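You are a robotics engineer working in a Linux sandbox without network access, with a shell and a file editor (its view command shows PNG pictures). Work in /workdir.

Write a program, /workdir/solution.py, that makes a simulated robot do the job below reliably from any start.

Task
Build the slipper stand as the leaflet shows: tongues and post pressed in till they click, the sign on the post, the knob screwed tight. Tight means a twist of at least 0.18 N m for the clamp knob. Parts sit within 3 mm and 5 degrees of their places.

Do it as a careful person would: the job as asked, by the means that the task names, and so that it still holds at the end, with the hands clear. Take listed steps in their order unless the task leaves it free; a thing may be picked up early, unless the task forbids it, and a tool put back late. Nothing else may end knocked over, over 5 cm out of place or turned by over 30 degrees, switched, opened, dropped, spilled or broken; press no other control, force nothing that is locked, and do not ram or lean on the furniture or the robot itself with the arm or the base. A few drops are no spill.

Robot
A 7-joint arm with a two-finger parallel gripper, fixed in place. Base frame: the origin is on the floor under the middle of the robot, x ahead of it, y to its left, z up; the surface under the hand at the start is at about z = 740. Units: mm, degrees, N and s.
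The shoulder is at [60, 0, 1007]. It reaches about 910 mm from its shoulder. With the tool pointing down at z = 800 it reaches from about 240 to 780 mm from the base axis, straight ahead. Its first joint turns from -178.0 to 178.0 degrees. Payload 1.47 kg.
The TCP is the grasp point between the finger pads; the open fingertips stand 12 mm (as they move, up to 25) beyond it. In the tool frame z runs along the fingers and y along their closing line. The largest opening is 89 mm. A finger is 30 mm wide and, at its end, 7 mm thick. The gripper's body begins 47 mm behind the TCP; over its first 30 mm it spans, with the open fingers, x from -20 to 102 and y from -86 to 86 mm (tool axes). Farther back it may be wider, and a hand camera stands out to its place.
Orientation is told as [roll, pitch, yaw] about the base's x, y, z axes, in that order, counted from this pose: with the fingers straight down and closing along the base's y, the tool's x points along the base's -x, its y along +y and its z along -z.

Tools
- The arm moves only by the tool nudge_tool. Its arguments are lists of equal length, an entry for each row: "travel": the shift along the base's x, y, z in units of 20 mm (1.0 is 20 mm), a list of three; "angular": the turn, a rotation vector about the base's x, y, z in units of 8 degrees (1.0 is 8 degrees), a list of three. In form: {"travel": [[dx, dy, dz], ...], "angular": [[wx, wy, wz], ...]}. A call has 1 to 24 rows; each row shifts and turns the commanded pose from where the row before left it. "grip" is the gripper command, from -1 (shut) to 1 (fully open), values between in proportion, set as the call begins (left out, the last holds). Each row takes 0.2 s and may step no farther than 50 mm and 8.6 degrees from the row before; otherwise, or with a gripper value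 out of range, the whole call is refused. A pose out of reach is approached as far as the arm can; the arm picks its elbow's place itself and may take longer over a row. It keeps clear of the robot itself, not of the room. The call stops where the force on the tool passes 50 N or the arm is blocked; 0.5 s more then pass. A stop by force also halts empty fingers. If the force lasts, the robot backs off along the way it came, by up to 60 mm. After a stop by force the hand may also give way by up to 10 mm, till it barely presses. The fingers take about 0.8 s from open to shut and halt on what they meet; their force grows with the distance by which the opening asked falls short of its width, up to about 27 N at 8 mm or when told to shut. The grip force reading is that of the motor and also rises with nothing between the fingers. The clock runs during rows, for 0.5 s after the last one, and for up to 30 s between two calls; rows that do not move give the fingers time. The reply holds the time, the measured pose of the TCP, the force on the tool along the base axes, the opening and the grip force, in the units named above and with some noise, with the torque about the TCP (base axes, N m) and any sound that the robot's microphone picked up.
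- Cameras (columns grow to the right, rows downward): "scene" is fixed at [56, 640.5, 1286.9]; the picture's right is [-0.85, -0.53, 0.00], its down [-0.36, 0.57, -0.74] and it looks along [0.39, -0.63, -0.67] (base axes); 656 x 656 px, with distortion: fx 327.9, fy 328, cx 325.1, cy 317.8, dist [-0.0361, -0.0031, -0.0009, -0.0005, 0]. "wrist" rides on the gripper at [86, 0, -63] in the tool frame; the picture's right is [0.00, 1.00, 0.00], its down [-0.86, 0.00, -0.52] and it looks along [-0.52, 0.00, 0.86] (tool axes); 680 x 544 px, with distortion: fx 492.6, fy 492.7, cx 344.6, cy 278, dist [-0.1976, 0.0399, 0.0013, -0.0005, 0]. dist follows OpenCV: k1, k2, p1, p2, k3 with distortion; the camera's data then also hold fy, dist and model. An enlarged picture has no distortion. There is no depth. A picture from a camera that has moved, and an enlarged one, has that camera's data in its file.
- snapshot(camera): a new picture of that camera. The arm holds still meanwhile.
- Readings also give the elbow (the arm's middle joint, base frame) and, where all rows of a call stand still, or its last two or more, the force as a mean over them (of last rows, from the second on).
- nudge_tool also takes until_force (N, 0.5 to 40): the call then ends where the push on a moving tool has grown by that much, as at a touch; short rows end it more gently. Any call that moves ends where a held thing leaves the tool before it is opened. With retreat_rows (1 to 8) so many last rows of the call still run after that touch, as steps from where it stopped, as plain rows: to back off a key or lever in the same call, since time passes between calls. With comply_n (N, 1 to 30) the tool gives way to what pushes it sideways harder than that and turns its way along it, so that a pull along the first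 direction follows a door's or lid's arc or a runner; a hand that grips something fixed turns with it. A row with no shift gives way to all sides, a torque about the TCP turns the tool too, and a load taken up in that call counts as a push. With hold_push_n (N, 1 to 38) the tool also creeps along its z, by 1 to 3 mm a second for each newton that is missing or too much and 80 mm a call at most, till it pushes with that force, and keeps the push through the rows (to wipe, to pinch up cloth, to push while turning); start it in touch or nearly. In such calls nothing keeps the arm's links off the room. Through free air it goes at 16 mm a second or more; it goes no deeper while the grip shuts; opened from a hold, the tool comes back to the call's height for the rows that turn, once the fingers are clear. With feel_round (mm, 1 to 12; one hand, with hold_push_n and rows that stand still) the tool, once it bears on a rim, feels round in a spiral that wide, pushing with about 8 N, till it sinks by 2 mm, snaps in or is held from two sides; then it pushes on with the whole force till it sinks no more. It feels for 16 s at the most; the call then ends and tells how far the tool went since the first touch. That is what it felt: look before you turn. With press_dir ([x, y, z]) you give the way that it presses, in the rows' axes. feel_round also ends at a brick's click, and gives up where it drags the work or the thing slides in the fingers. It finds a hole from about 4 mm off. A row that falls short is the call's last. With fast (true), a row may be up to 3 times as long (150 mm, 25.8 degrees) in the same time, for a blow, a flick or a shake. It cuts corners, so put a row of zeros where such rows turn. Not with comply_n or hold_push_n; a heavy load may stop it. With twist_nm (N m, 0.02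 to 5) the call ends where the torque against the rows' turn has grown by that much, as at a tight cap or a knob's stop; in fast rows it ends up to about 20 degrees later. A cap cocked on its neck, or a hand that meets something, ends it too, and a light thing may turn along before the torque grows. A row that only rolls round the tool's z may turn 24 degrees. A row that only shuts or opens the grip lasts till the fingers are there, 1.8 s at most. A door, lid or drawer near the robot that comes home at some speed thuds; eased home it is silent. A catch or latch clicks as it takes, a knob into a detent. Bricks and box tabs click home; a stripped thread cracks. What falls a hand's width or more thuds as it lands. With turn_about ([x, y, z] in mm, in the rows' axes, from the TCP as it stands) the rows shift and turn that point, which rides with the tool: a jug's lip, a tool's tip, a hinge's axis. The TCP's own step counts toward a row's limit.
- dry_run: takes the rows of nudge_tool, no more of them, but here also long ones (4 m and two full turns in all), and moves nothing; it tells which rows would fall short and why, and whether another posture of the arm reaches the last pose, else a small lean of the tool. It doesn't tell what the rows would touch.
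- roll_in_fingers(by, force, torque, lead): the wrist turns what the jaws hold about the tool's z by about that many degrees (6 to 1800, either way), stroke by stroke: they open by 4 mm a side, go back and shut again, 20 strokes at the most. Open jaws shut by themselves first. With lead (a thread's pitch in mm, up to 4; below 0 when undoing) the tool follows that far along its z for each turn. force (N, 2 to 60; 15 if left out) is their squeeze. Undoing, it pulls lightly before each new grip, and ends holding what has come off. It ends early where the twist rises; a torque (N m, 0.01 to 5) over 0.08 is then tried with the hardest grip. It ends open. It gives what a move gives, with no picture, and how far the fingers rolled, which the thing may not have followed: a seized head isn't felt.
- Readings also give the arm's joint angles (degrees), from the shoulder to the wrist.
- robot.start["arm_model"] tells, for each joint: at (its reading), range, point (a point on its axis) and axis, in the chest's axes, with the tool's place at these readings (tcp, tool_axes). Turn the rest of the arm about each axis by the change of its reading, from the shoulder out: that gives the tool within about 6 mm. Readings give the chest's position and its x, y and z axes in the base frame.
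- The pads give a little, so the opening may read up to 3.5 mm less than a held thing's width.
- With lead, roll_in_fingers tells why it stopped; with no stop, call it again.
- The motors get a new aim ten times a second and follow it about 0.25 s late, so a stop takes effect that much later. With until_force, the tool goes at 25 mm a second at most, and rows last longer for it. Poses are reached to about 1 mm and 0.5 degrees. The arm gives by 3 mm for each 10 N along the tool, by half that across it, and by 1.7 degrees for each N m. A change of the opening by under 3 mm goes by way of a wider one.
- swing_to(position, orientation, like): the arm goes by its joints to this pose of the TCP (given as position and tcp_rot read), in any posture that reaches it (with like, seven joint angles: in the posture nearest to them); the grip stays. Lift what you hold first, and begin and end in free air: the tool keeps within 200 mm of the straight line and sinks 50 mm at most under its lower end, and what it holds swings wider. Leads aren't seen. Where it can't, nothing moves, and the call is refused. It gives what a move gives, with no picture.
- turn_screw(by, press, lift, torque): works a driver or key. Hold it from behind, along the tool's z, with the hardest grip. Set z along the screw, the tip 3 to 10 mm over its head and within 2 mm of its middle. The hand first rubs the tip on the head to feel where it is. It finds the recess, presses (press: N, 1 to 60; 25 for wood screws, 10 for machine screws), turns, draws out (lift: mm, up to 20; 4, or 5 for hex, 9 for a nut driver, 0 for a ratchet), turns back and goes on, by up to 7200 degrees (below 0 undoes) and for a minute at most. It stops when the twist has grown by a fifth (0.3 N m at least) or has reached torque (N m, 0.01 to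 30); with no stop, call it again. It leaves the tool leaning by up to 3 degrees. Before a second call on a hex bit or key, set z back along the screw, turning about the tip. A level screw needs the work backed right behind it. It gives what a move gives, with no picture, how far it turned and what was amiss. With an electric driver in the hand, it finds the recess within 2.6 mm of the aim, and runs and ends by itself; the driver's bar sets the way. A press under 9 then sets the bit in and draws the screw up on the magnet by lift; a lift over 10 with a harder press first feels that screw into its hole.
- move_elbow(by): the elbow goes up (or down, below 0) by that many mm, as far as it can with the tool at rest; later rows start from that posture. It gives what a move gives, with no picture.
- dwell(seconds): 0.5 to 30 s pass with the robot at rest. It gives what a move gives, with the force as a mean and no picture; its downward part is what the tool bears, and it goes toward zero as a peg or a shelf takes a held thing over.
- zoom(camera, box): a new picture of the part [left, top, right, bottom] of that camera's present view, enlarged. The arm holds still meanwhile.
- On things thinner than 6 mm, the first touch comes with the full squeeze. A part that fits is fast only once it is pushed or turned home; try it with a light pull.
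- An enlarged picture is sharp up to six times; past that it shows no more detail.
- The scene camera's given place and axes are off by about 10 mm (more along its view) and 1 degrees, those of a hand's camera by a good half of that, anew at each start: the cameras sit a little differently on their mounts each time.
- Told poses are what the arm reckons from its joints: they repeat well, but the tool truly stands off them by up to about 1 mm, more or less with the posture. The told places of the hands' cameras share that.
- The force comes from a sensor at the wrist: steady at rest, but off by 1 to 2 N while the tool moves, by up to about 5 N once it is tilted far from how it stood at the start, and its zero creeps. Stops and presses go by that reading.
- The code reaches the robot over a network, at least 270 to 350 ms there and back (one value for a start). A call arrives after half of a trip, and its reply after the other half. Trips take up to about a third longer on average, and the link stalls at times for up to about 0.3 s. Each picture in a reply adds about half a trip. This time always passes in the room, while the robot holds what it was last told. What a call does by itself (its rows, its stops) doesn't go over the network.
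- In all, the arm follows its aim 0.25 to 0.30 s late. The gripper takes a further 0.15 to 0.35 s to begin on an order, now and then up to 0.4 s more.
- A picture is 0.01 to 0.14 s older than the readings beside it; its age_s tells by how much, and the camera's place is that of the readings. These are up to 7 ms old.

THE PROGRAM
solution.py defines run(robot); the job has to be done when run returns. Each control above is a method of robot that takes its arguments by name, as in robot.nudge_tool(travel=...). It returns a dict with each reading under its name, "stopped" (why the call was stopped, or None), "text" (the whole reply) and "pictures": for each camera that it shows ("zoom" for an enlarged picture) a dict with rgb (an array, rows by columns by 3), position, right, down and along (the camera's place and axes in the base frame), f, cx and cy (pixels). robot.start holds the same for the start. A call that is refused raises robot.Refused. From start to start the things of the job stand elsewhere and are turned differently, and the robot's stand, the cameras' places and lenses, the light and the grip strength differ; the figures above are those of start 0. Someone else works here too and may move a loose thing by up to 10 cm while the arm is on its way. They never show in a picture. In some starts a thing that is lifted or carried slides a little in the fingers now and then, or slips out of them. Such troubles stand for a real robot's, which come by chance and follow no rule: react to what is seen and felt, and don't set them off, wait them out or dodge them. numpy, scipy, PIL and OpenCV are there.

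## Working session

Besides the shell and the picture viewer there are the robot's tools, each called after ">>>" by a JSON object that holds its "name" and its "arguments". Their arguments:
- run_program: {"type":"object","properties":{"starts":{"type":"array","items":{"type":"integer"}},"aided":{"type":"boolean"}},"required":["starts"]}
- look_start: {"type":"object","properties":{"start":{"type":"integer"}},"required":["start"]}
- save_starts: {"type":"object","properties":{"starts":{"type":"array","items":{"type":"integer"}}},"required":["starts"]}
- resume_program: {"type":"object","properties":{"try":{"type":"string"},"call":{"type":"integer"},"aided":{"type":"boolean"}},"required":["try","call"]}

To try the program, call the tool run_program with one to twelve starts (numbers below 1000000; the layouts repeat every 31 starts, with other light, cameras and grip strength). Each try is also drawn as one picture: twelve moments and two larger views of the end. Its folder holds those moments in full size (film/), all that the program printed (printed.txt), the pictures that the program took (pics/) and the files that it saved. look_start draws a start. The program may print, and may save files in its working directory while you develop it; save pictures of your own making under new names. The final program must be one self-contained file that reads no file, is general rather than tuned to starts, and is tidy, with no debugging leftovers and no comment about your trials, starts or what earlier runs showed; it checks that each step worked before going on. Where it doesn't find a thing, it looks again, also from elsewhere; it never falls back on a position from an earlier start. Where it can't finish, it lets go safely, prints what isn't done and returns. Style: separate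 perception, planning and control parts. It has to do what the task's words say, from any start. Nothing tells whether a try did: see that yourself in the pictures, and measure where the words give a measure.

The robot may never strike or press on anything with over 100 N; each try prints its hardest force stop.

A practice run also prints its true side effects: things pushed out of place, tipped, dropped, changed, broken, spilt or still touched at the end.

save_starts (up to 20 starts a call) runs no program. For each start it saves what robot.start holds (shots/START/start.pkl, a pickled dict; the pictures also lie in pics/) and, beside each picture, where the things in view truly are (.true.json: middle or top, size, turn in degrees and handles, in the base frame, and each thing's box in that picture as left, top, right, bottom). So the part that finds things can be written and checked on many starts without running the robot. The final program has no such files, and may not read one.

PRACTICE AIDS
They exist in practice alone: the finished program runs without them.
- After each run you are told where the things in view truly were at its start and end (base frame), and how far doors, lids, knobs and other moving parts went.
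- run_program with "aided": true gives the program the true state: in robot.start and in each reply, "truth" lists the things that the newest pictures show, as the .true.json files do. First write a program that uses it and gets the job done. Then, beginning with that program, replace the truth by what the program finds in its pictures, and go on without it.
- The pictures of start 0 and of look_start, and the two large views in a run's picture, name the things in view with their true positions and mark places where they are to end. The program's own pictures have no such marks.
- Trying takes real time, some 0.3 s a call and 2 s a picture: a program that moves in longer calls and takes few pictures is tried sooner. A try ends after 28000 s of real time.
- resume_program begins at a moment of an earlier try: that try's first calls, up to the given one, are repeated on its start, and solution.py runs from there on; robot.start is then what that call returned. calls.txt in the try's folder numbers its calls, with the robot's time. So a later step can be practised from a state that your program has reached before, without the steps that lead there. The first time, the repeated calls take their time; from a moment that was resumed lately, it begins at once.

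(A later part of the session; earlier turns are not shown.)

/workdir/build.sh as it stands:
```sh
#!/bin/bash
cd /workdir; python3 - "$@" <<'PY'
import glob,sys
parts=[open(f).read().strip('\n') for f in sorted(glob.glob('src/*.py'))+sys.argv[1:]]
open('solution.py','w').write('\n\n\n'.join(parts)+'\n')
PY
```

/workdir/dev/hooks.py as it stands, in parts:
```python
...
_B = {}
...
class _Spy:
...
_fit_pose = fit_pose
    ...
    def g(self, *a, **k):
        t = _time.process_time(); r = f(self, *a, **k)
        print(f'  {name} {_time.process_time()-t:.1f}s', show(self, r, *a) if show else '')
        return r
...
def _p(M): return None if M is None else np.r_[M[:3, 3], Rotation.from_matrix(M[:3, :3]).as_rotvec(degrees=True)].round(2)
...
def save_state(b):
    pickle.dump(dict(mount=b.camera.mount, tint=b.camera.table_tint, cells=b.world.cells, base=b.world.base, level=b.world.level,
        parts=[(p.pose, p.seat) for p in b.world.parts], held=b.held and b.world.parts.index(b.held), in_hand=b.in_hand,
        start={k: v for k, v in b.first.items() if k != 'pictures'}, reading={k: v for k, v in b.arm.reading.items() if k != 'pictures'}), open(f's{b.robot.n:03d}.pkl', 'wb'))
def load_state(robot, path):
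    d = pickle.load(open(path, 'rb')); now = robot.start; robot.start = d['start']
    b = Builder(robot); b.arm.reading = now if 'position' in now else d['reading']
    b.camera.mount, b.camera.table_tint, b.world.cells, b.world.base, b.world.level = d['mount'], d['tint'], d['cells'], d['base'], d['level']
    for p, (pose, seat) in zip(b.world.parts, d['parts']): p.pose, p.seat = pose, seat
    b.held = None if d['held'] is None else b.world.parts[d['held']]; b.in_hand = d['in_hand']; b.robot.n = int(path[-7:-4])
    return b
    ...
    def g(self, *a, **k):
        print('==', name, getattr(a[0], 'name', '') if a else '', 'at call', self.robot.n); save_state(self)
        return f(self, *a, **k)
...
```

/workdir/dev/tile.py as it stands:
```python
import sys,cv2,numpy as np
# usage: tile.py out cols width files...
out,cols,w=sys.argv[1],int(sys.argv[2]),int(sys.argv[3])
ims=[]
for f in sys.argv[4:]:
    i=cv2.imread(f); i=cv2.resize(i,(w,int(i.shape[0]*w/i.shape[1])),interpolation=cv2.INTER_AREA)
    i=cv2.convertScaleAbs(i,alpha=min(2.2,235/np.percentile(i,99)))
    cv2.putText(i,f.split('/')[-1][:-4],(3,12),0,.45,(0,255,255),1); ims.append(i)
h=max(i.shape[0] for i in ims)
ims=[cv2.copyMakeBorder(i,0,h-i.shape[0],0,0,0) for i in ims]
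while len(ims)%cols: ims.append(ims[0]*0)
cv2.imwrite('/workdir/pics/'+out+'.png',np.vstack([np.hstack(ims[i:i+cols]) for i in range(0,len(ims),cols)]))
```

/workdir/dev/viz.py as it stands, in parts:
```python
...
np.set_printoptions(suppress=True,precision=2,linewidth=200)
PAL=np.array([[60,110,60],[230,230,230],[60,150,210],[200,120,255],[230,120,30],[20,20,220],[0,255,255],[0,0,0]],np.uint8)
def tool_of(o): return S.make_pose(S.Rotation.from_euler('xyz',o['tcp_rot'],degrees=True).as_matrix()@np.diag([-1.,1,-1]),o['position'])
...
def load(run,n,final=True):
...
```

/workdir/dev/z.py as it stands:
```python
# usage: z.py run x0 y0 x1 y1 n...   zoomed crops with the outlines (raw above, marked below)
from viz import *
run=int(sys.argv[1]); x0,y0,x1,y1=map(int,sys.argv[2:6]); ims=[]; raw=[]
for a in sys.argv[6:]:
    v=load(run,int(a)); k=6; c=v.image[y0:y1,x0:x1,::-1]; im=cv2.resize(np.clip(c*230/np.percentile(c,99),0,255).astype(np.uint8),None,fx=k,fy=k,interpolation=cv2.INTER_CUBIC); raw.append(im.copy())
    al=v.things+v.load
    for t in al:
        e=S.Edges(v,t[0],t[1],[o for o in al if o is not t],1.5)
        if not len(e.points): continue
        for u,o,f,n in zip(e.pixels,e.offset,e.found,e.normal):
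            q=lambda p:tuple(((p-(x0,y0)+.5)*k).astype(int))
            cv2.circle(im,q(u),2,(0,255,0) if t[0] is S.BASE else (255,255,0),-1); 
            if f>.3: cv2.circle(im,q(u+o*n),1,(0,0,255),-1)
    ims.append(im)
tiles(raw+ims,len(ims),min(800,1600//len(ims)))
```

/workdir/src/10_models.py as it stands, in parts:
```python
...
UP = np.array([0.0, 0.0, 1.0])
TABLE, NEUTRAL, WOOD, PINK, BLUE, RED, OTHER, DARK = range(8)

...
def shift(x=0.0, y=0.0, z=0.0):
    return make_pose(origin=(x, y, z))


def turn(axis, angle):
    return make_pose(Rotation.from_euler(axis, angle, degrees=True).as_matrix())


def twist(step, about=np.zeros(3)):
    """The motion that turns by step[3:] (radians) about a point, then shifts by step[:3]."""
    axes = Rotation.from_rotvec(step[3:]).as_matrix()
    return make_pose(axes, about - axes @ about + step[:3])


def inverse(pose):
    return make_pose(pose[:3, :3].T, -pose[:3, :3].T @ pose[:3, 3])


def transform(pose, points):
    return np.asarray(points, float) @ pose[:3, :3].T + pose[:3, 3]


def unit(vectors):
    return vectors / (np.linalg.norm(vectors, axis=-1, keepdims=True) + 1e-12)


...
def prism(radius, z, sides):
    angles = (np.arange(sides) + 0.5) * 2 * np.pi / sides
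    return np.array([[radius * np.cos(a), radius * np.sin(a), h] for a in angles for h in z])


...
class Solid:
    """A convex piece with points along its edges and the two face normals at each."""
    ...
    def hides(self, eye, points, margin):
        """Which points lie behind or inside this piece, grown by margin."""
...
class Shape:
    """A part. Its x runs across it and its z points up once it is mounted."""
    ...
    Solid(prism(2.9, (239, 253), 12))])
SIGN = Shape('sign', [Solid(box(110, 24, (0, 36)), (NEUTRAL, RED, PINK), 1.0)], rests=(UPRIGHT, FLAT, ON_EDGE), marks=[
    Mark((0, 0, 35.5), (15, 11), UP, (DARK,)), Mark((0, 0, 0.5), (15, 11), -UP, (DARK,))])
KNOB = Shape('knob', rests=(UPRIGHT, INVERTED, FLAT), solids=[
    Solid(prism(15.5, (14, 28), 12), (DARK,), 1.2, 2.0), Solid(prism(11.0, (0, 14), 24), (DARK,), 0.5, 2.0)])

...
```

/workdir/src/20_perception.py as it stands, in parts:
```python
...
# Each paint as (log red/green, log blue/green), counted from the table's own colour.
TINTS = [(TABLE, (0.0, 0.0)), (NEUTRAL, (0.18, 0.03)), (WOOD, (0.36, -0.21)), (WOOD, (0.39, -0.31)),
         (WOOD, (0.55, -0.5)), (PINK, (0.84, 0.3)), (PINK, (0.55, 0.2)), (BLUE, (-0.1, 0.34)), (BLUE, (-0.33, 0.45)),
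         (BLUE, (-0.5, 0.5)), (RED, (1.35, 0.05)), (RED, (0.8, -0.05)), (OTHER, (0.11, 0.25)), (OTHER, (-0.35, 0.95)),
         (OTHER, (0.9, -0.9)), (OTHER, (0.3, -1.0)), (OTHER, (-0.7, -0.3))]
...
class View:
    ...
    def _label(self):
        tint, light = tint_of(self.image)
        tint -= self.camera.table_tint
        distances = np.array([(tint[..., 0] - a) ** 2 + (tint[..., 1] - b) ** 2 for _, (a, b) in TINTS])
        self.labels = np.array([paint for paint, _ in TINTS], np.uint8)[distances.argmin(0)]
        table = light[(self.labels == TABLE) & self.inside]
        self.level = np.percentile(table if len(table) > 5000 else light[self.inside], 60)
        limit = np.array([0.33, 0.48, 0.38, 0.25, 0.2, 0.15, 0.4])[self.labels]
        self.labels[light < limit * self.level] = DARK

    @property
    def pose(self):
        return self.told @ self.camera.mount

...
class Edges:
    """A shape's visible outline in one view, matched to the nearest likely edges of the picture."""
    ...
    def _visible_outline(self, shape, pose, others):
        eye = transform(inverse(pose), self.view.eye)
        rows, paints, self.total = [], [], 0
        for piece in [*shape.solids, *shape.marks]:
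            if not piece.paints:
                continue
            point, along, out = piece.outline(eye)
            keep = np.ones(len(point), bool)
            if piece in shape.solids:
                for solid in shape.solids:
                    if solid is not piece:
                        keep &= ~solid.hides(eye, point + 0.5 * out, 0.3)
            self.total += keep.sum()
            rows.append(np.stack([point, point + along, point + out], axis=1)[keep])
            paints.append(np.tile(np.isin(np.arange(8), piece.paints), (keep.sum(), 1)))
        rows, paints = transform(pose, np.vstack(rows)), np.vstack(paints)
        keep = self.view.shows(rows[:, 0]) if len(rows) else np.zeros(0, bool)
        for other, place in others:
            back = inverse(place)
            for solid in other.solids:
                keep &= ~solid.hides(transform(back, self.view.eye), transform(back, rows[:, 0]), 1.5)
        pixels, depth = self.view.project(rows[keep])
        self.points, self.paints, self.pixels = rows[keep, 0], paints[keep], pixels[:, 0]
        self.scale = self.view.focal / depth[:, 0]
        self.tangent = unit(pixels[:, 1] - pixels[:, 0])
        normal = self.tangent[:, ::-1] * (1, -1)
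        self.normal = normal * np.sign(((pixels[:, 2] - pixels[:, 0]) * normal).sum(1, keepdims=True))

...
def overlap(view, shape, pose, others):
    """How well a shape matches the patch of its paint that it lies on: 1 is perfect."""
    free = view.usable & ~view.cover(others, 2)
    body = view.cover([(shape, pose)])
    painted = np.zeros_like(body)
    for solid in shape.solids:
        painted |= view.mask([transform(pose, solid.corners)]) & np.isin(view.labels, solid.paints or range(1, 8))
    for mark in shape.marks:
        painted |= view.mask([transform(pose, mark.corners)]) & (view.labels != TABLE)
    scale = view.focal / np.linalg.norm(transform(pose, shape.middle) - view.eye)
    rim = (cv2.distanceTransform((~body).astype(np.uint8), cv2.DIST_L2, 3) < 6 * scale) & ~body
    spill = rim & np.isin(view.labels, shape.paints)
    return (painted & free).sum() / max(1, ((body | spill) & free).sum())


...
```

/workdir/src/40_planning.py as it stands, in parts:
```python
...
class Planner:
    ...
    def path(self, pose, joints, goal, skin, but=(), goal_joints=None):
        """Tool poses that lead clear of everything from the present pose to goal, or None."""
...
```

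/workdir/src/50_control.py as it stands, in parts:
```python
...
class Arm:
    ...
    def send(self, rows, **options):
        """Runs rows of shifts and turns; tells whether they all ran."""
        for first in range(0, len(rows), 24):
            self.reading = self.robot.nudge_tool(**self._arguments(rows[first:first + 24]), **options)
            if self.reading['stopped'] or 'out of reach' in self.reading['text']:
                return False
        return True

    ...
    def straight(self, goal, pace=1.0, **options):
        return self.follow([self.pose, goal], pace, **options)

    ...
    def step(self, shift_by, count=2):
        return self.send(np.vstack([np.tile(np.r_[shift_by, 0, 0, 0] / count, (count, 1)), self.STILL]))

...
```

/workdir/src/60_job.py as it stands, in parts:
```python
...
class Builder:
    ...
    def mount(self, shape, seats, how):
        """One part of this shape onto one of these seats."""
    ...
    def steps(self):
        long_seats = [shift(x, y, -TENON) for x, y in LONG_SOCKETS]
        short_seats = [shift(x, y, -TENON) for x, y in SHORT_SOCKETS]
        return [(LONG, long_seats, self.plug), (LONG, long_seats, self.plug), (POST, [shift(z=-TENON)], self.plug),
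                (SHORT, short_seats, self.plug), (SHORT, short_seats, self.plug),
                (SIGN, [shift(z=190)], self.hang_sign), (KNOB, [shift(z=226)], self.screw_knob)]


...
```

View /workdir/pics/a.png

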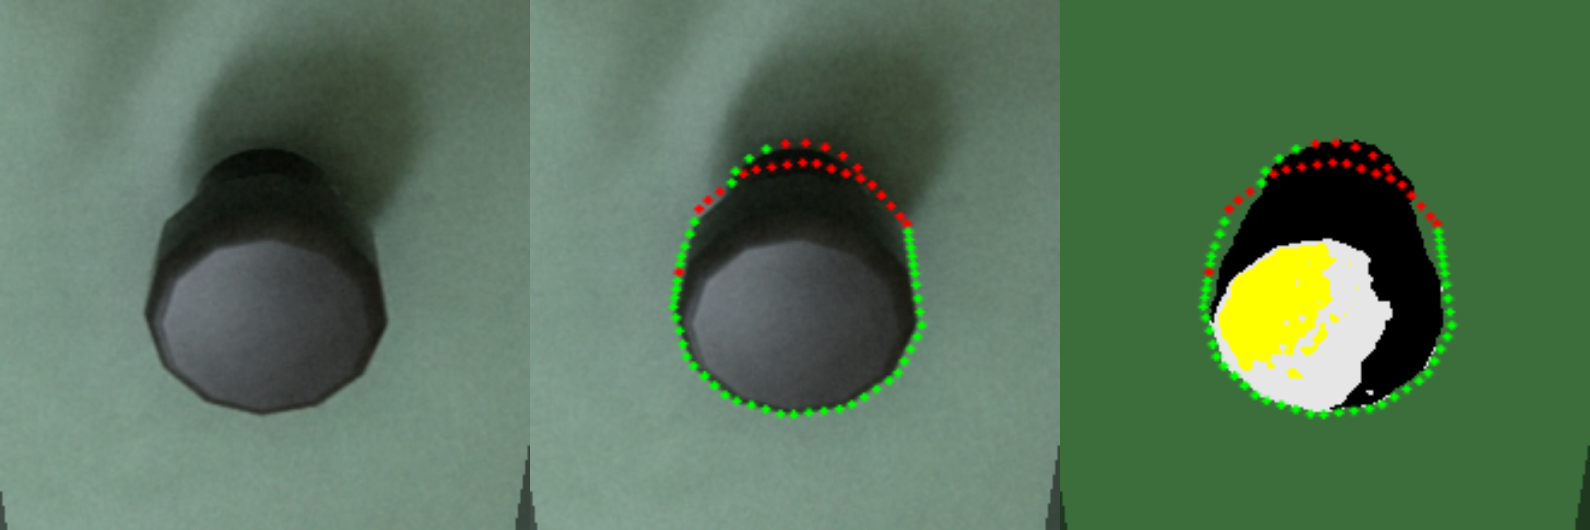

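```bash
cd /workdir; python3 dev/tile.py a 2 700 runs/004_start6/knob.png runs/004_start6/knob_z.png; cat > /tmp/t.py <<'E'
import sys; sys.path.insert(0,'/workdir/dev')
from viz import *
import itertools
v=load(13,193); g=[p for s,p in v.things if s is S.KNOB][0]
v.labels[np.isin(v.labels,(S.NEUTRAL,S.OTHER))]=S.DARK
res=[]
for R,c,r,h in itertools.product((15,15.5,16),(1,2,3),(9,10,11),(12,14,16)):
    K=S.Shape('k',[S.Solid(np.vstack([S.prism(R,(h+c,28-c),12),S.prism(R-c,(h,28),12)]),(S.DARK,),0,2.),S.Solid(S.prism(r,(0,h),24),(S.DARK,),.5,2.)])
    for a in (0,15):
        f=S._fit_pose(K,g@S.turn('z',a),[v],S.ON_TABLE,reach=3.); e=S.Edges(v,K,f.pose,[],1.5)
        res.append((np.mean(np.minimum(np.abs(e.offset),2.5)[e.found>.2]),R,c,r,h,S._p(f.pose)))
for r in sorted(res,key=lambda r:r[0])[:8]: print(r)
E
python3 /tmp/t.py
```

```text
(np.float64(0.5793700104886242), 15, 1, 11, 14, array([523.39, 259.29, 740.29,  -0.  ,  -0.  , 133.79]))
(np.float64(0.5956798503323993), 15, 1, 9, 14, array([523.45, 259.32, 740.29,  -0.  ,  -0.  , 133.53]))
(np.float64(0.6596754729149065), 15, 1, 11, 14, array([523.31, 259.24, 740.29,  -0.  ,  -0.  , 123.25]))
(np.float64(0.6810231765090121), 15.5, 2, 11, 14, array([523.18, 259.25, 740.29,  -0.  ,  -0.  , 131.29]))
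(np.float64(0.6912876001738927), 15.5, 3, 10, 12, array([522.6 , 258.88, 740.29,  -0.  ,  -0.  , 132.04]))
(np.float64(0.7077253186122768), 15, 1, 11, 16, array([523.48, 259.34, 740.29,   0.  ,   0.  , 133.49]))
(np.float64(0.7461322834917709), 15, 1, 9, 12, array([523.53, 259.36, 740.29,  -0.  ,  -0.  , 133.44]))
(np.float64(0.7568558551690746), 15.5, 3, 10, 12, array([522.6 , 258.88, 740.29,  -0.  ,  -0.  , 129.08]))
```

View /workdir/pics/a.png

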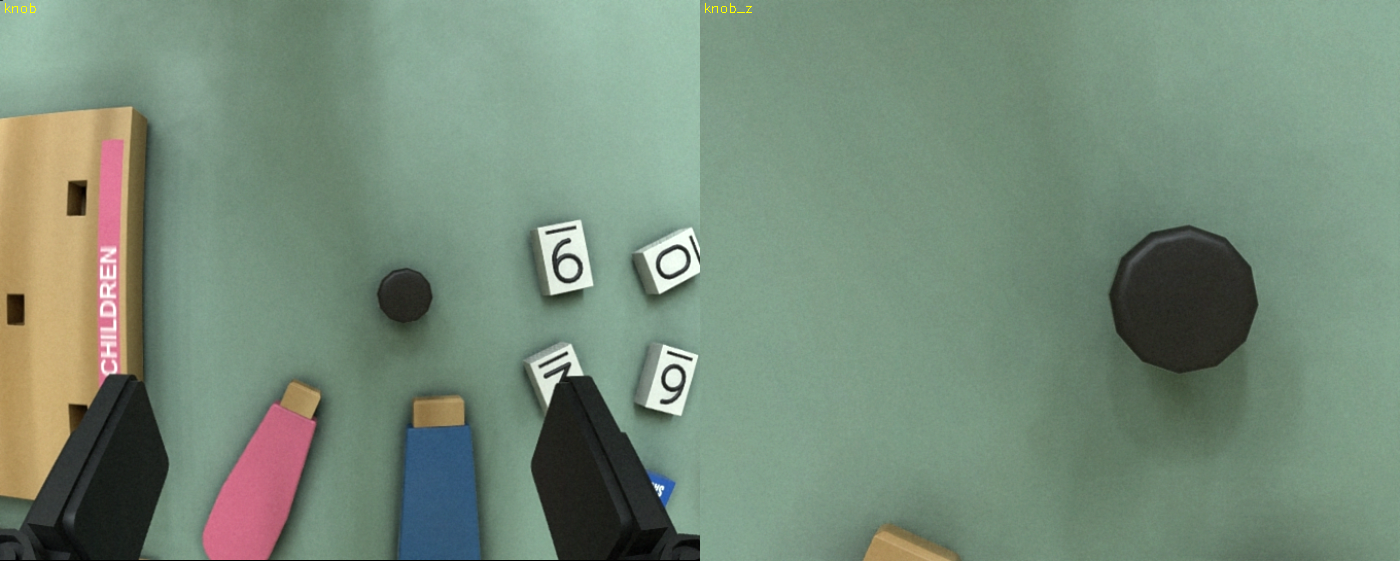

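```bash
cd /workdir; python3 - <<'E'
p='src/10_models.py'; s=open(p).read()
s=s.replace("TABLE, NEUTRAL, WOOD, PINK, BLUE, RED, OTHER, DARK = range(8)","PAINTS = TABLE, WHITE, WOOD, PINK, BLUE, RED, OTHER, GREY, DARK = range(9)")
s=s.replace("(NEUTRAL, RED, PINK), 1.0)","(WHITE, GREY, RED, PINK), 1.0)")
s=s.replace("""    Solid(prism(15.5, (14, 28), 12), (DARK,), 1.2, 2.0), Solid(prism(11.0, (0, 14), 24), (DARK,), 0.5, 2.0)])""",
"""    Solid(np.vstack([prism(15.4, (15.5, 26.5), 12), prism(13.9, (14, 28), 12)]), (DARK, GREY), 0.0, 2.0),
    Solid(prism(11.0, (0, 14), 24), (DARK, GREY), 1.2, 2.0)])""")
open(p,'w').write(s)
p='src/20_perception.py'; s=open(p).read()
s=s.replace("(NEUTRAL, (0.18, 0.03))","(WHITE, (0.18, 0.03))").replace("(OTHER, (0.11, 0.25))","(WHITE, (0.11, 0.22))")
s=s.replace("""        self.labels[light < limit * self.level] = DARK
""","""        self.labels[(self.labels == WHITE) & (light < 0.9 * self.level)] = GREY
        self.labels[light < limit * self.level] = DARK
""")
s=s.replace("np.isin(np.arange(8), piece.paints)","np.isin(PAINTS, piece.paints)").replace("solid.paints or range(1, 8)","solid.paints or PAINTS[1:]")
open(p,'w').write(s)
p='dev/viz.py'; s=open(p).read()
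s=s.replace("[0,255,255],[0,0,0]]","[0,255,255],[120,120,120],[0,0,0]]")
open(p,'w').write(s)
E
cat > dev/run_b.py <<'E'
def run(robot):
    b = load_state(robot, '/workdir/runs/013_start6/s190.pkl'); arm = b.arm; _B['knob'] = True
    b.mount(*b.steps()[6])
    save_state(b)
E
./build.sh dev/hooks.py dev/run_b.py; python3 -c "import solution"
```

```text
(no output)
```

>>> {"name": "resume_program", "arguments": {"try": "013_start6", "call": 190, "aided": true}}

```text
start 6: the program ran to its end; ended at 471 s after 13 calls; force stops 0; side effects: stand knob is still touched; picture: runs/014_start6/film.png
truly, at the start (base frame, mm): slipper stand base middle [535.0, 26.0, 753.0], turned -180.0 degrees; slipper sign middle [425.0, -123.0, 758.0], turned 160.0 degrees; short tongue middle [640.0, -325.0, 746.0], turned -63.0 degrees; short tongue middle [638.0, 177.0, 746.0], turned -114.0 degrees; long tongue middle [675.0, 285.0, 746.0], turned -87.0 degrees; long tongue middle [650.0, -203.0, 746.0], turned -96.0 degrees; stand post middle [705.0, -22.0, 749.0], turned 178.0 degrees; clamp knob middle [523.0, 259.0, 754.0], turned -93.0 degrees; slipper stand leaflet middle [887.0, -299.0, 873.0], turned -91.0 degrees
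truly, at the end (base frame, mm): slipper stand base middle [535.0, 26.0, 753.0], turned -179.0 degrees; slipper sign middle [535.0, 26.0, 974.0], turned -178.0 degrees; short tongue middle [469.0, 67.0, 815.0], turned -179.0 degrees; short tongue middle [601.0, 69.0, 815.0], turned -178.0 degrees; long tongue middle [601.0, -15.0, 840.0], turned 0.0 degrees; long tongue middle [469.0, -17.0, 840.0], turned 0.0 degrees; stand post middle [535.0, 26.0, 876.0], turned -179.0 degrees; clamp knob middle [535.0, 26.0, 1012.0], turned -131.0 degrees; small nine tile middle [500.0, 355.0, 749.0], turned -78.0 degrees; small two tile middle [575.0, 355.0, 749.0], turned -65.0 degrees
== mount knob at call 190
   #191 nudge1 {'grip': 0.26126126126126126} t: 444.6 [381.5, -238.7, 1125.0] [-0.1, 35.8, 147.9] mf: [0.83, -0.43, -0.89] moment: [0.02, 0.03, 0.0] w: 56.3 g: 0.1 q: [-48.4, -42.1, 7.7, 140.8, 14.6, 46.1, -15.8] 
   #192 nudge22  t: 450.1 [522.9, 259.4, 820.9] [0.0, -0.1, -151.1] mf: [0.86, 0.22, -1.0] moment: [-0.03, 0.1, 0.01] w: 56.3 g: 0.1 q: [-9.6, 29.4, 42.5, 112.2, -26.3, 48.5, 18.3] 
   #193 snap
  fit sight knob d [-0.04 -0.16 -0.   -0.   -0.    9.57] seen 1.00 agree 0.91
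   #194 nudge6  t: 452.9 [523.0, 259.6, 805.1] [0.0, 0.0, -141.1] mf: [0.65, 0.21, -0.61] moment: [-0.04, 0.09, 0.0] w: 56.3 g: 0.0 q: [-10.0, 31.8, 42.8, 112.4, -29.3, 47.0, 10.2] 
   #195 nudge9 {'until_force': 5} t: 455.5 [523.3, 259.6, 775.1] [0.0, 0.0, -141.1] mf: [0.88, 0.04, -0.56] moment: [0.01, 0.15, 0.0] w: 56.3 g: 0.1 q: [-7.9, 35.1, 39.9, 112.6, -32.2, 43.8, 12.1] 
   #196 nudge1 {'grip': -1.0} t: 457.8 [523.3, 259.5, 775.2] [0.0, 0.0, -141.1] mf: [1.0, -0.02, -0.41] moment: [0.01, 0.16, 0.01] w: 30.7 g: 21.8 q: [-7.9, 35.1, 39.9, 112.6, -32.2, 43.8, 12.0] 
   #197 nudge5  t: 459.6 [523.7, 259.6, 804.8] [0.0, 0.0, -141.1] mf: [0.6, -0.19, -0.7] moment: [0.01, 0.1, 0.0] w: 30.7 g: 21.6 q: [-9.5, 31.7, 42.3, 112.4, -29.0, 46.9, 10.0] 
== screw_knob  at call 197
   #198 nudge14  t: 463.5 [534.2, 26.8, 1071.9] [0.1, -0.1, -178.8] mf: [0.47, -0.24, -0.75] moment: [-0.01, 0.14, 0.0] w: 30.7 g: 22.4 q: [-34.8, -1.0, 37.6, 100.6, 0.6, 80.3, 1.6] 
   #199 snap
  fit feel_out knob d [ 0.13  0.4  -0.32 -2.13 -0.14  0.1 ] seen 0.62 agree 0.77
  fit check_base base d [ 0.04  0.21 -0.05 -0.    0.   -0.03] seen 0.29 agree 0.98
   #200 nudge4 {'until_force': 8} t: 466.3 [536.4, 25.0, 1052.7] [-0.4, -2.0, -178.8] mf: [0.52, -0.11, -0.7] moment: [0.02, 0.12, 0.0] w: 30.7 g: 22.1 q: [-34.3, 1.5, 37.6, 101.0, -0.5, 79.8, 2.3] 
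   #201 snap
  fit feel_out knob d [ 0.25 -0.02 -0.16 -0.38 -0.16  0.05] seen 0.65 agree 0.76
  fit check_base base d [ 0.19 -0.2  -0.06 -0.    0.   -0.01] seen 0.27 agree 0.99
   #202 nudge14 {'until_force': 4.0} t: 470.2 [536.0, 25.7, 1033.3] [-0.3, -2.0, -178.8] force: [0.4, -0.5, -0.3] moment: [0.01, 0.03, 0.01] w: 30.7 g: 22.2 q: [-34.0, 1.5, 37.5, 104.2, -0.5, 76.6, 2.4] stopped in row 12: touch STOPPED
HEIGHT 6.224157366531017
   #203 snap
```

```bash
cd /workdir/dev; python3 z.py 14 290 270 540 560 199 201 203; python3 -c "
import pickle
for n in (199,201,203): print([t for t in pickle.load(open(f'/workdir/runs/014_start6/v{n}.pkl','rb'))['truth'] if 'knob' in t['name']])"
```

```text
[{'name': 'clamp knob', 'centre': [534.0, 27.0, 1051.0], 'size': [31.0, 31.0, 28.0], 'yaw': -131.0, 'tilt': 0, 'foot_top_z': [1037.0, 1065.0]}]
[{'name': 'clamp knob', 'centre': [535.0, 25.0, 1031.0], 'size': [31.0, 31.0, 28.0], 'yaw': -131.0, 'tilt': 2, 'foot_top_z': [1017.0, 1046.0]}]
[{'name': 'clamp knob', 'centre': [535.0, 26.0, 1012.0], 'size': [31.0, 31.0, 28.0], 'yaw': -131.0, 'tilt': 0, 'foot_top_z': [998.0, 1026.0]}]
```

View /workdir/pics/a.png

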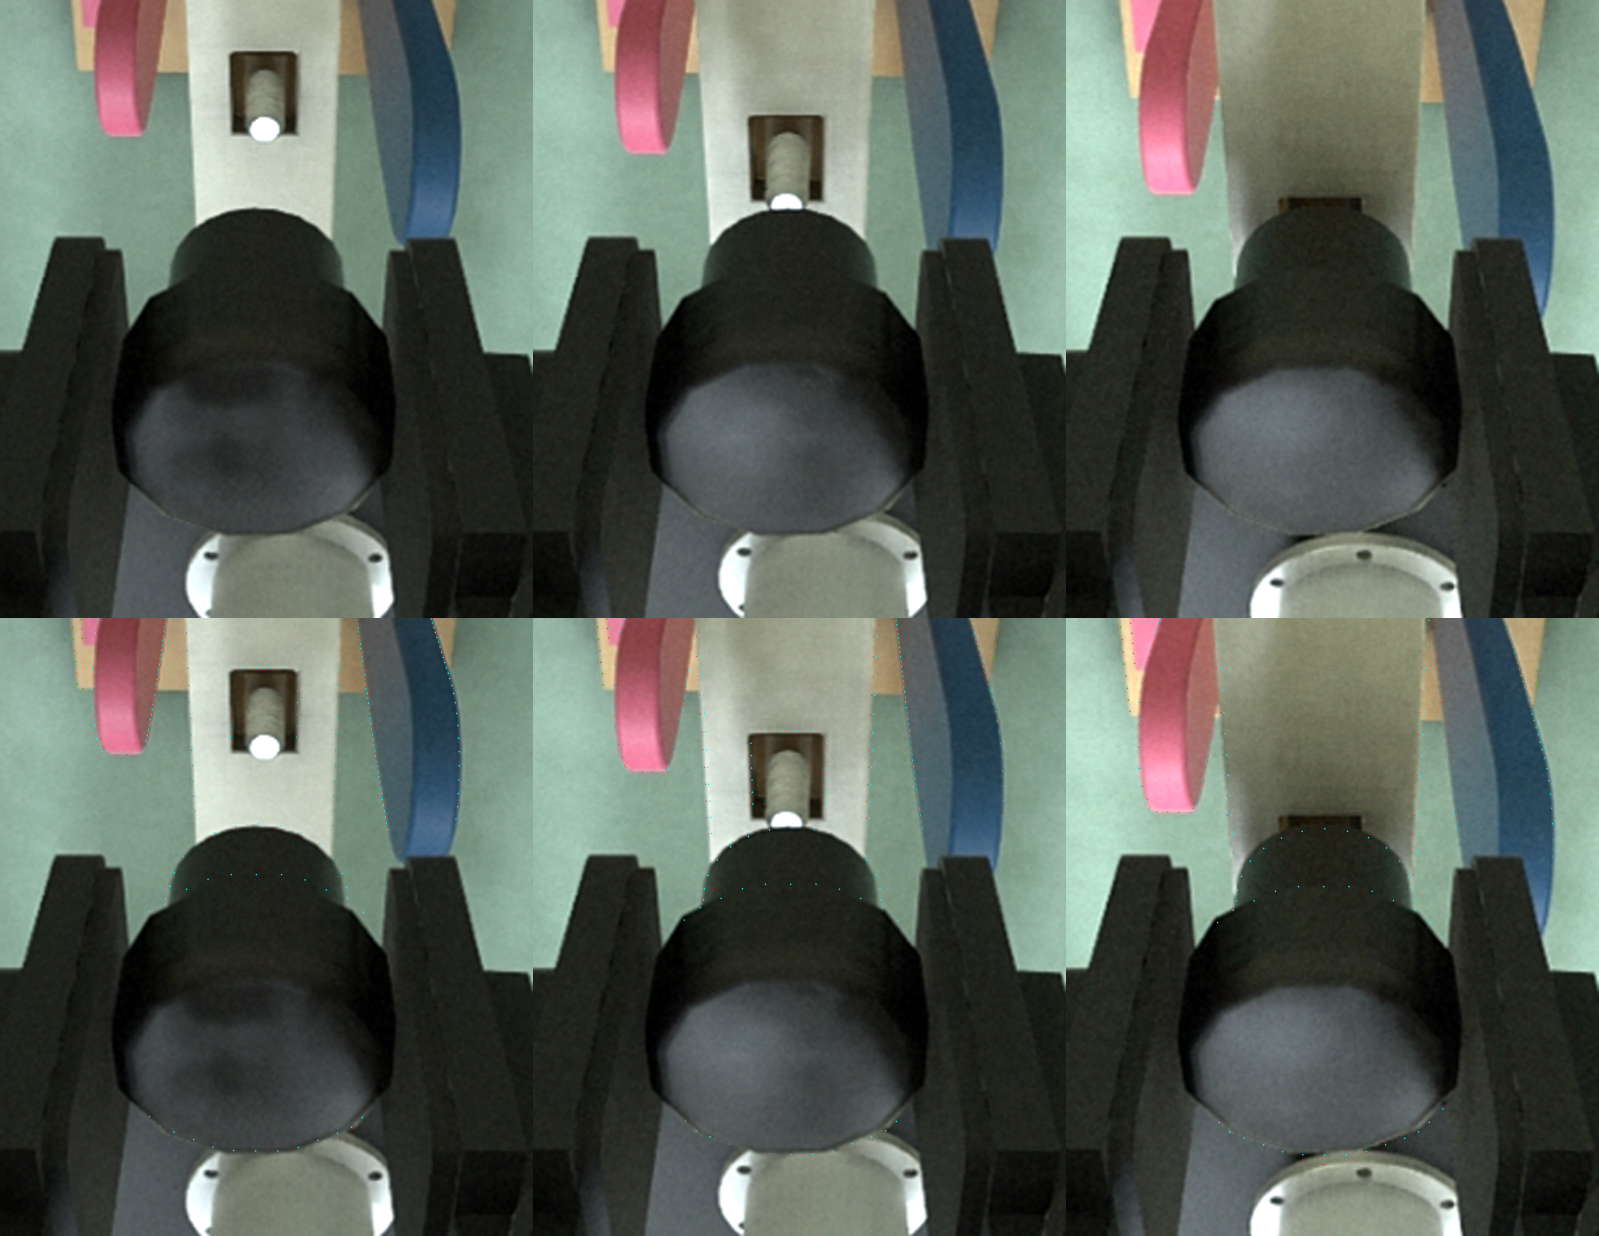

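```bash
cd /workdir; python3 - <<'E'
p='src/20_perception.py'; s=open(p).read()
s=s.replace("""                    if solid is not piece:
                        keep &= ~solid.hides(eye, point + 0.5 * out, 0.3)
""","""                    if solid is not piece:
                        beyond = 40 * unit(point - eye) * (shape is KNOB)
                        keep &= ~solid.hides(eye, point + 0.5 * out + beyond, 0.3)
""")
open(p,'w').write(s)
E
./build.sh dev/hooks.py dev/run_b.py
cat > /tmp/t.py <<'E'
import sys; sys.path.insert(0,'/workdir/dev')
from viz import *
g0=load(14,199).d['in_hand']
for n in (199,201,203):
    v=load(14,n)
    for fr in (S.IN_HAND,(5,.5,5,.3,1,10),(2,1,1,.3,.5,10)):
        f=S._fit_pose(S.KNOB,v.tool@g0,[v],fr,reach=4.,axes=v.tool[:3,:3],about=S.transform(v.tool,(0,0,15)))
        print(n,S._p(S.inverse(v.tool)@f.pose@S.inverse(g0)@S.shift(z=35))-(0,0,35,0,0,0),round(f.agreement,2),f.pose[:3,3])
E
python3 /tmp/t.py
```

```text
199 [-0.42 -0.13  0.28  0.25  1.6  -0.11] 0.93 [ 533.71   26.86 1036.85]
199 [-0.53 -0.09  0.15  0.02  0.09 -1.54] 0.83 [ 533.61   26.82 1036.98]
199 [-0.43 -0.12  0.05  0.01  0.01 -1.42] 0.84 [ 533.71   26.84 1037.08]
201 [-0.4  -0.36  0.37  0.39  1.64 -0.1 ] 0.89 [ 534.75   25.57 1017.59]
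201 [-0.49 -0.28  0.23  0.03  0.08 -1.36] 0.88 [ 534.68   25.49 1017.74]
201 [-0.39 -0.35  0.11  0.02  0.01 -1.91] 0.85 [ 534.78   25.56 1017.85]
203 [ 0.62 -0.48  0.05  0.63  2.2  -0.08] 0.65 [535.38  26.35 998.48]
203 [ 0.48 -0.31 -0.17  0.03  0.03 -0.92] 0.62 [535.26  26.18 998.71]
203 [ 0.41 -0.49 -0.12  0.02  0.02 -2.13] 0.61 [535.19  26.36 998.66]
```

```bash
cd /workdir; cat > dev/run_b.py <<'E'
def run(robot):
    b = load_state(robot, '/workdir/runs/014_start6/s203.pkl'); arm = b.arm; _B['knob'] = True
    def tr():
        o = b.robot.snapshot(camera='wrist'); print('TRUTH', [(t['name'][-4:], t['centre'], t['yaw'], t['tilt']) for t in o['truth'] if 'knob' in t['name'] or 'base' in t['name']])
    p = arm.pose; tip = transform(p, b.in_hand[:3, 3])
    arm.straight(twist(np.r_[0, 0, 0, Rotation.align_vectors([-UP], [p[:3, 2]])[0].as_rotvec()], tip) @ p, 0.3); tr()
    arm.send(np.vstack([np.tile([0, 0, 0, 0, 0, -8.0], (15, 1)), arm.STILL]), hold_push_n=3, twist_nm=0.1); tr()
    arm.step(1.5 * UP); tr()
    arm.step(-1.5 * UP)
    for k in range(4):
        arm.reading = b.robot.roll_in_fingers(by=720, force=15, torque=0.22, lead=1.0); tr()
        print(arm.reading['text'])
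E
./build.sh dev/hooks.py dev/run_b.py
```

```text
(no output)
```

>>> {"name": "resume_program", "arguments": {"try": "014_start6", "call": 203, "aided": true}}

```text
start 6: the program ran to its end; ended at 662 s after 15 calls; force stops 0; side effects: none; picture: runs/015_start6/film.png
truly, at the start (base frame, mm): slipper stand base middle [535.0, 26.0, 753.0], turned -180.0 degrees; slipper sign middle [425.0, -123.0, 758.0], turned 160.0 degrees; short tongue middle [640.0, -325.0, 746.0], turned -63.0 degrees; short tongue middle [638.0, 177.0, 746.0], turned -114.0 degrees; long tongue middle [675.0, 285.0, 746.0], turned -87.0 degrees; long tongue middle [650.0, -203.0, 746.0], turned -96.0 degrees; stand post middle [705.0, -22.0, 749.0], turned 178.0 degrees; clamp knob middle [523.0, 259.0, 754.0], turned -93.0 degrees; slipper stand leaflet middle [887.0, -299.0, 873.0], turned -91.0 degrees
truly, at the end (base frame, mm): slipper stand base middle [535.0, 26.0, 753.0], turned -179.0 degrees; slipper sign middle [535.0, 26.0, 974.0], turned -178.0 degrees; short tongue middle [469.0, 67.0, 815.0], turned -179.0 degrees; short tongue middle [601.0, 69.0, 815.0], turned -178.0 degrees; long tongue middle [601.0, -15.0, 840.0], turned 0.0 degrees; long tongue middle [469.0, -17.0, 840.0], turned 0.0 degrees; stand post middle [535.0, 26.0, 876.0], turned -179.0 degrees; clamp knob middle [535.0, 26.0, 1006.0], turned -152.0 degrees; small nine tile middle [500.0, 355.0, 749.0], turned -78.0 degrees; small two tile middle [575.0, 355.0, 749.0], turned -65.0 degrees
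0.1, -0.1, 61.7] mf: [0.38, 0.11, -0.41] moment: [-0.01, 0.07, -0.01] w: 45.1 g: 0.1 q: [-2.7, -0.8, 5.7, 107.6, 0.1, 73.0, 121.3] fingers rolled: 720.0 strokes: 5 
   #214 snap
TRUTH [('base', [535.0, 26.0, 753.0], -179.0, 0), ('knob', [535.0, 26.0, 1008.0], 109.0, 0)]
t: 587.3
position: [535.0, 25.4, 1029.2]
tcp_rot: [-0.1, -0.1, 61.7]
force: [0.4, 0.0, -0.5]
mean force: [0.38, 0.11, -0.41]
moment: [-0.01, 0.07, -0.01]
gripper_width: 45.1
grasp_force: 0.1
joint angles: [-2.7, -0.8, 5.7, 107.6, 0.1, 73.0, 121.3]
elbow: [109.0, 3.1, 1301.0]
chest position: [0.1, -0.0, 1007.1]
chest axes: [[1.0, 0.0, 0.0], [0.0, 1.0, 0.0], [0.0, 0.0, 1.0]]
fingers rolled: 720.0
strokes: 5
   #215 roll_0 {'by': 720, 'force': 15, 'torque': 0.22, 'lead': 1.0} t: 648.0 [535.2, 25.7, 1027.7] [-0.1, 0.0, -137.0] mf: [0.24, -0.17, -0.45] moment: [0.03, 0.05, -0.01] w: 45.1 g: 0.1 q: [0.3, -0.5, 2.7, 107.5, 0.1, 73.0, -40.0] fingers rolled: 596.0 strokes: 6 stopped: the twist at the wrist rose to the torque asked for STOPPED
   #216 snap
TRUTH [('base', [535.0, 26.0, 753.0], -179.0, 0), ('knob', [535.0, 26.0, 1006.0], -149.0, 0)]
t: 648.0
position: [535.2, 25.7, 1027.7]
tcp_rot: [-0.1, 0.0, -137.0]
force: [0.3, -0.2, -0.4]
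mean force: [0.24, -0.17, -0.45]
moment: [0.03, 0.05, -0.01]
gripper_width: 45.1
grasp_force: 0.1
joint angles: [0.3, -0.5, 2.7, 107.5, 0.1, 73.0, -40.0]
elbow: [110.1, 3.1, 1300.2]
chest position: [0.1, -0.0, 1007.1]
chest axes: [[1.0, 0.0, 0.0], [0.0, 1.0, 0.0], [0.0, 0.0, 1.0]]
fingers rolled: 596.0
strokes: 6
stopped: the twist at the wrist rose to the torque asked for
   #217 roll_0 {'by': 720, 'force': 15, 'torque': 0.22, 'lead': 1.0} t: 661.3 [535.2, 25.7, 1027.9] [-0.1, 0.0, -138.5] mf: [0.92, -0.32, -0.65] moment: [0.04, 0.15, 0.01] w: 45.1 g: 0.0 q: [0.3, -0.5, 2.7, 107.5, 0.1, 73.1, -38.5] fingers rolled: 1.0 strokes: 2 stopped: the twist at the wrist rose to the torque asked for STOPPED
   #218 snap
TRUTH [('base', [535.0, 26.0, 753.0], -179.0, 0), ('knob', [535.0, 26.0, 1006.0], -152.0, 0)]
t: 661.3
position: [535.2, 25.7, 1027.9]
tcp_rot: [-0.1, 0.0, -138.5]
force: [1.0, -0.4, -0.7]
mean force: [0.92, -0.32, -0.65]
moment: [0.04, 0.15, 0.01]
gripper_width: 45.1
grasp_force: 0.0
joint angles: [0.3, -0.5, 2.7, 107.5, 0.1, 73.1, -38.5]
elbow: [110.1, 3.1, 1300.2]
chest position: [0.1, -0.0, 1007.1]
chest axes: [[1.0, 0.0, 0.0], [0.0, 1.0, 0.0], [0.0, 0.0, 1.0]]
fingers rolled: 1.0
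strokes: 2
stopped: the twist at the wrist rose to the torque asked for
```

```bash
cd /workdir; grep -E '^   #|TRUTH' runs/015_start6/printed.txt | grep -v snap | cut -c1-270 | head -12
```

```text
   #204 nudge4  t: 472.5 [535.1, 25.9, 1033.2] [0.0, -0.2, -178.8] mf: [4.02, -1.11, -1.28] moment: [0.1, 0.12, 0.02] w: 30.7 g: 21.8 q: [-34.2, -0.6, 37.2, 106.5, 0.4, 74.1, 1.6] 
TRUTH [('base', [535.0, 26.0, 753.0], -179.0, 0), ('knob', [535.0, 26.0, 1012.0], -131.0, 0)]
   #206 nudge17 {'hold_push_n': 3, 'twist_nm': 0.1} t: 477.3 [534.8, 25.8, 1032.8] [-0.2, -0.1, 61.1] mf: [1.39, -1.73, 3.04] moment: [-0.02, 0.13, 0.03] w: 30.7 g: 22.0 q: [-31.9, -1.1, 34.7, 107.1, 0.6, 73.5, 121.5] 
TRUTH [('base', [535.0, 26.0, 753.0], -179.0, 0), ('knob', [535.0, 26.0, 1012.0], 109.0, 0)]
   #208 nudge4  t: 479.5 [534.7, 25.8, 1032.8] [-0.2, -0.1, 61.2] mf: [2.32, -1.74, -0.47] moment: [-0.04, 0.04, -0.02] w: 30.7 g: 22.0 q: [-31.9, -1.1, 34.7, 107.1, 0.7, 73.5, 121.4] 
TRUTH [('base', [535.0, 26.0, 753.0], -179.0, 0), ('knob', [535.0, 26.0, 1012.0], 109.0, 0)]
   #210 nudge4  t: 481.7 [534.7, 25.9, 1032.8] [-0.2, -0.1, 61.2] mf: [2.12, -2.24, 1.18] moment: [-0.02, 0.07, -0.02] w: 30.7 g: 21.8 q: [-31.9, -1.1, 34.7, 107.2, 0.6, 73.5, 121.5] 
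   #211 roll_0 {'by': 720, 'force': 15, 'torque': 0.22, 'lead': 1.0} t: 534.0 [535.3, 25.9, 1031.1] [0.0, -0.1, 61.6] mf: [0.61, 0.17, -0.62] moment: [-0.04, 0.1, -0.01] w: 45.1 g: 0.0 q: [-9.9, -0.7, 12.9, 107.1, 0.2, 73.4, 121.4] fingers rolled: 720.0 strokes: 5 
TRUTH [('base', [535.0, 26.0, 753.0], -179.0, 0), ('knob', [535.0, 26.0, 1010.0], 109.0, 0)]
   #213 roll_0 {'by': 720, 'force': 15, 'torque': 0.22, 'lead': 1.0} t: 587.3 [535.0, 25.4, 1029.2] [-0.1, -0.1, 61.7] mf: [0.38, 0.11, -0.41] moment: [-0.01, 0.07, -0.01] w: 45.1 g: 0.1 q: [-2.7, -0.8, 5.7, 107.6, 0.1, 73.0, 121.3] fingers rolled: 720.0 strokes: 5 
TRUTH [('base', [535.0, 26.0, 753.0], -179.0, 0), ('knob', [535.0, 26.0, 1008.0], 109.0, 0)]
   #215 roll_0 {'by': 720, 'force': 15, 'torque': 0.22, 'lead': 1.0} t: 648.0 [535.2, 25.7, 1027.7] [-0.1, 0.0, -137.0] mf: [0.24, -0.17, -0.45] moment: [0.03, 0.05, -0.01] w: 45.1 g: 0.1 q: [0.3, -0.5, 2.7, 107.5, 0.1, 73.0, -40.0] fingers rolled: 596.0 strokes: 6 stop
```

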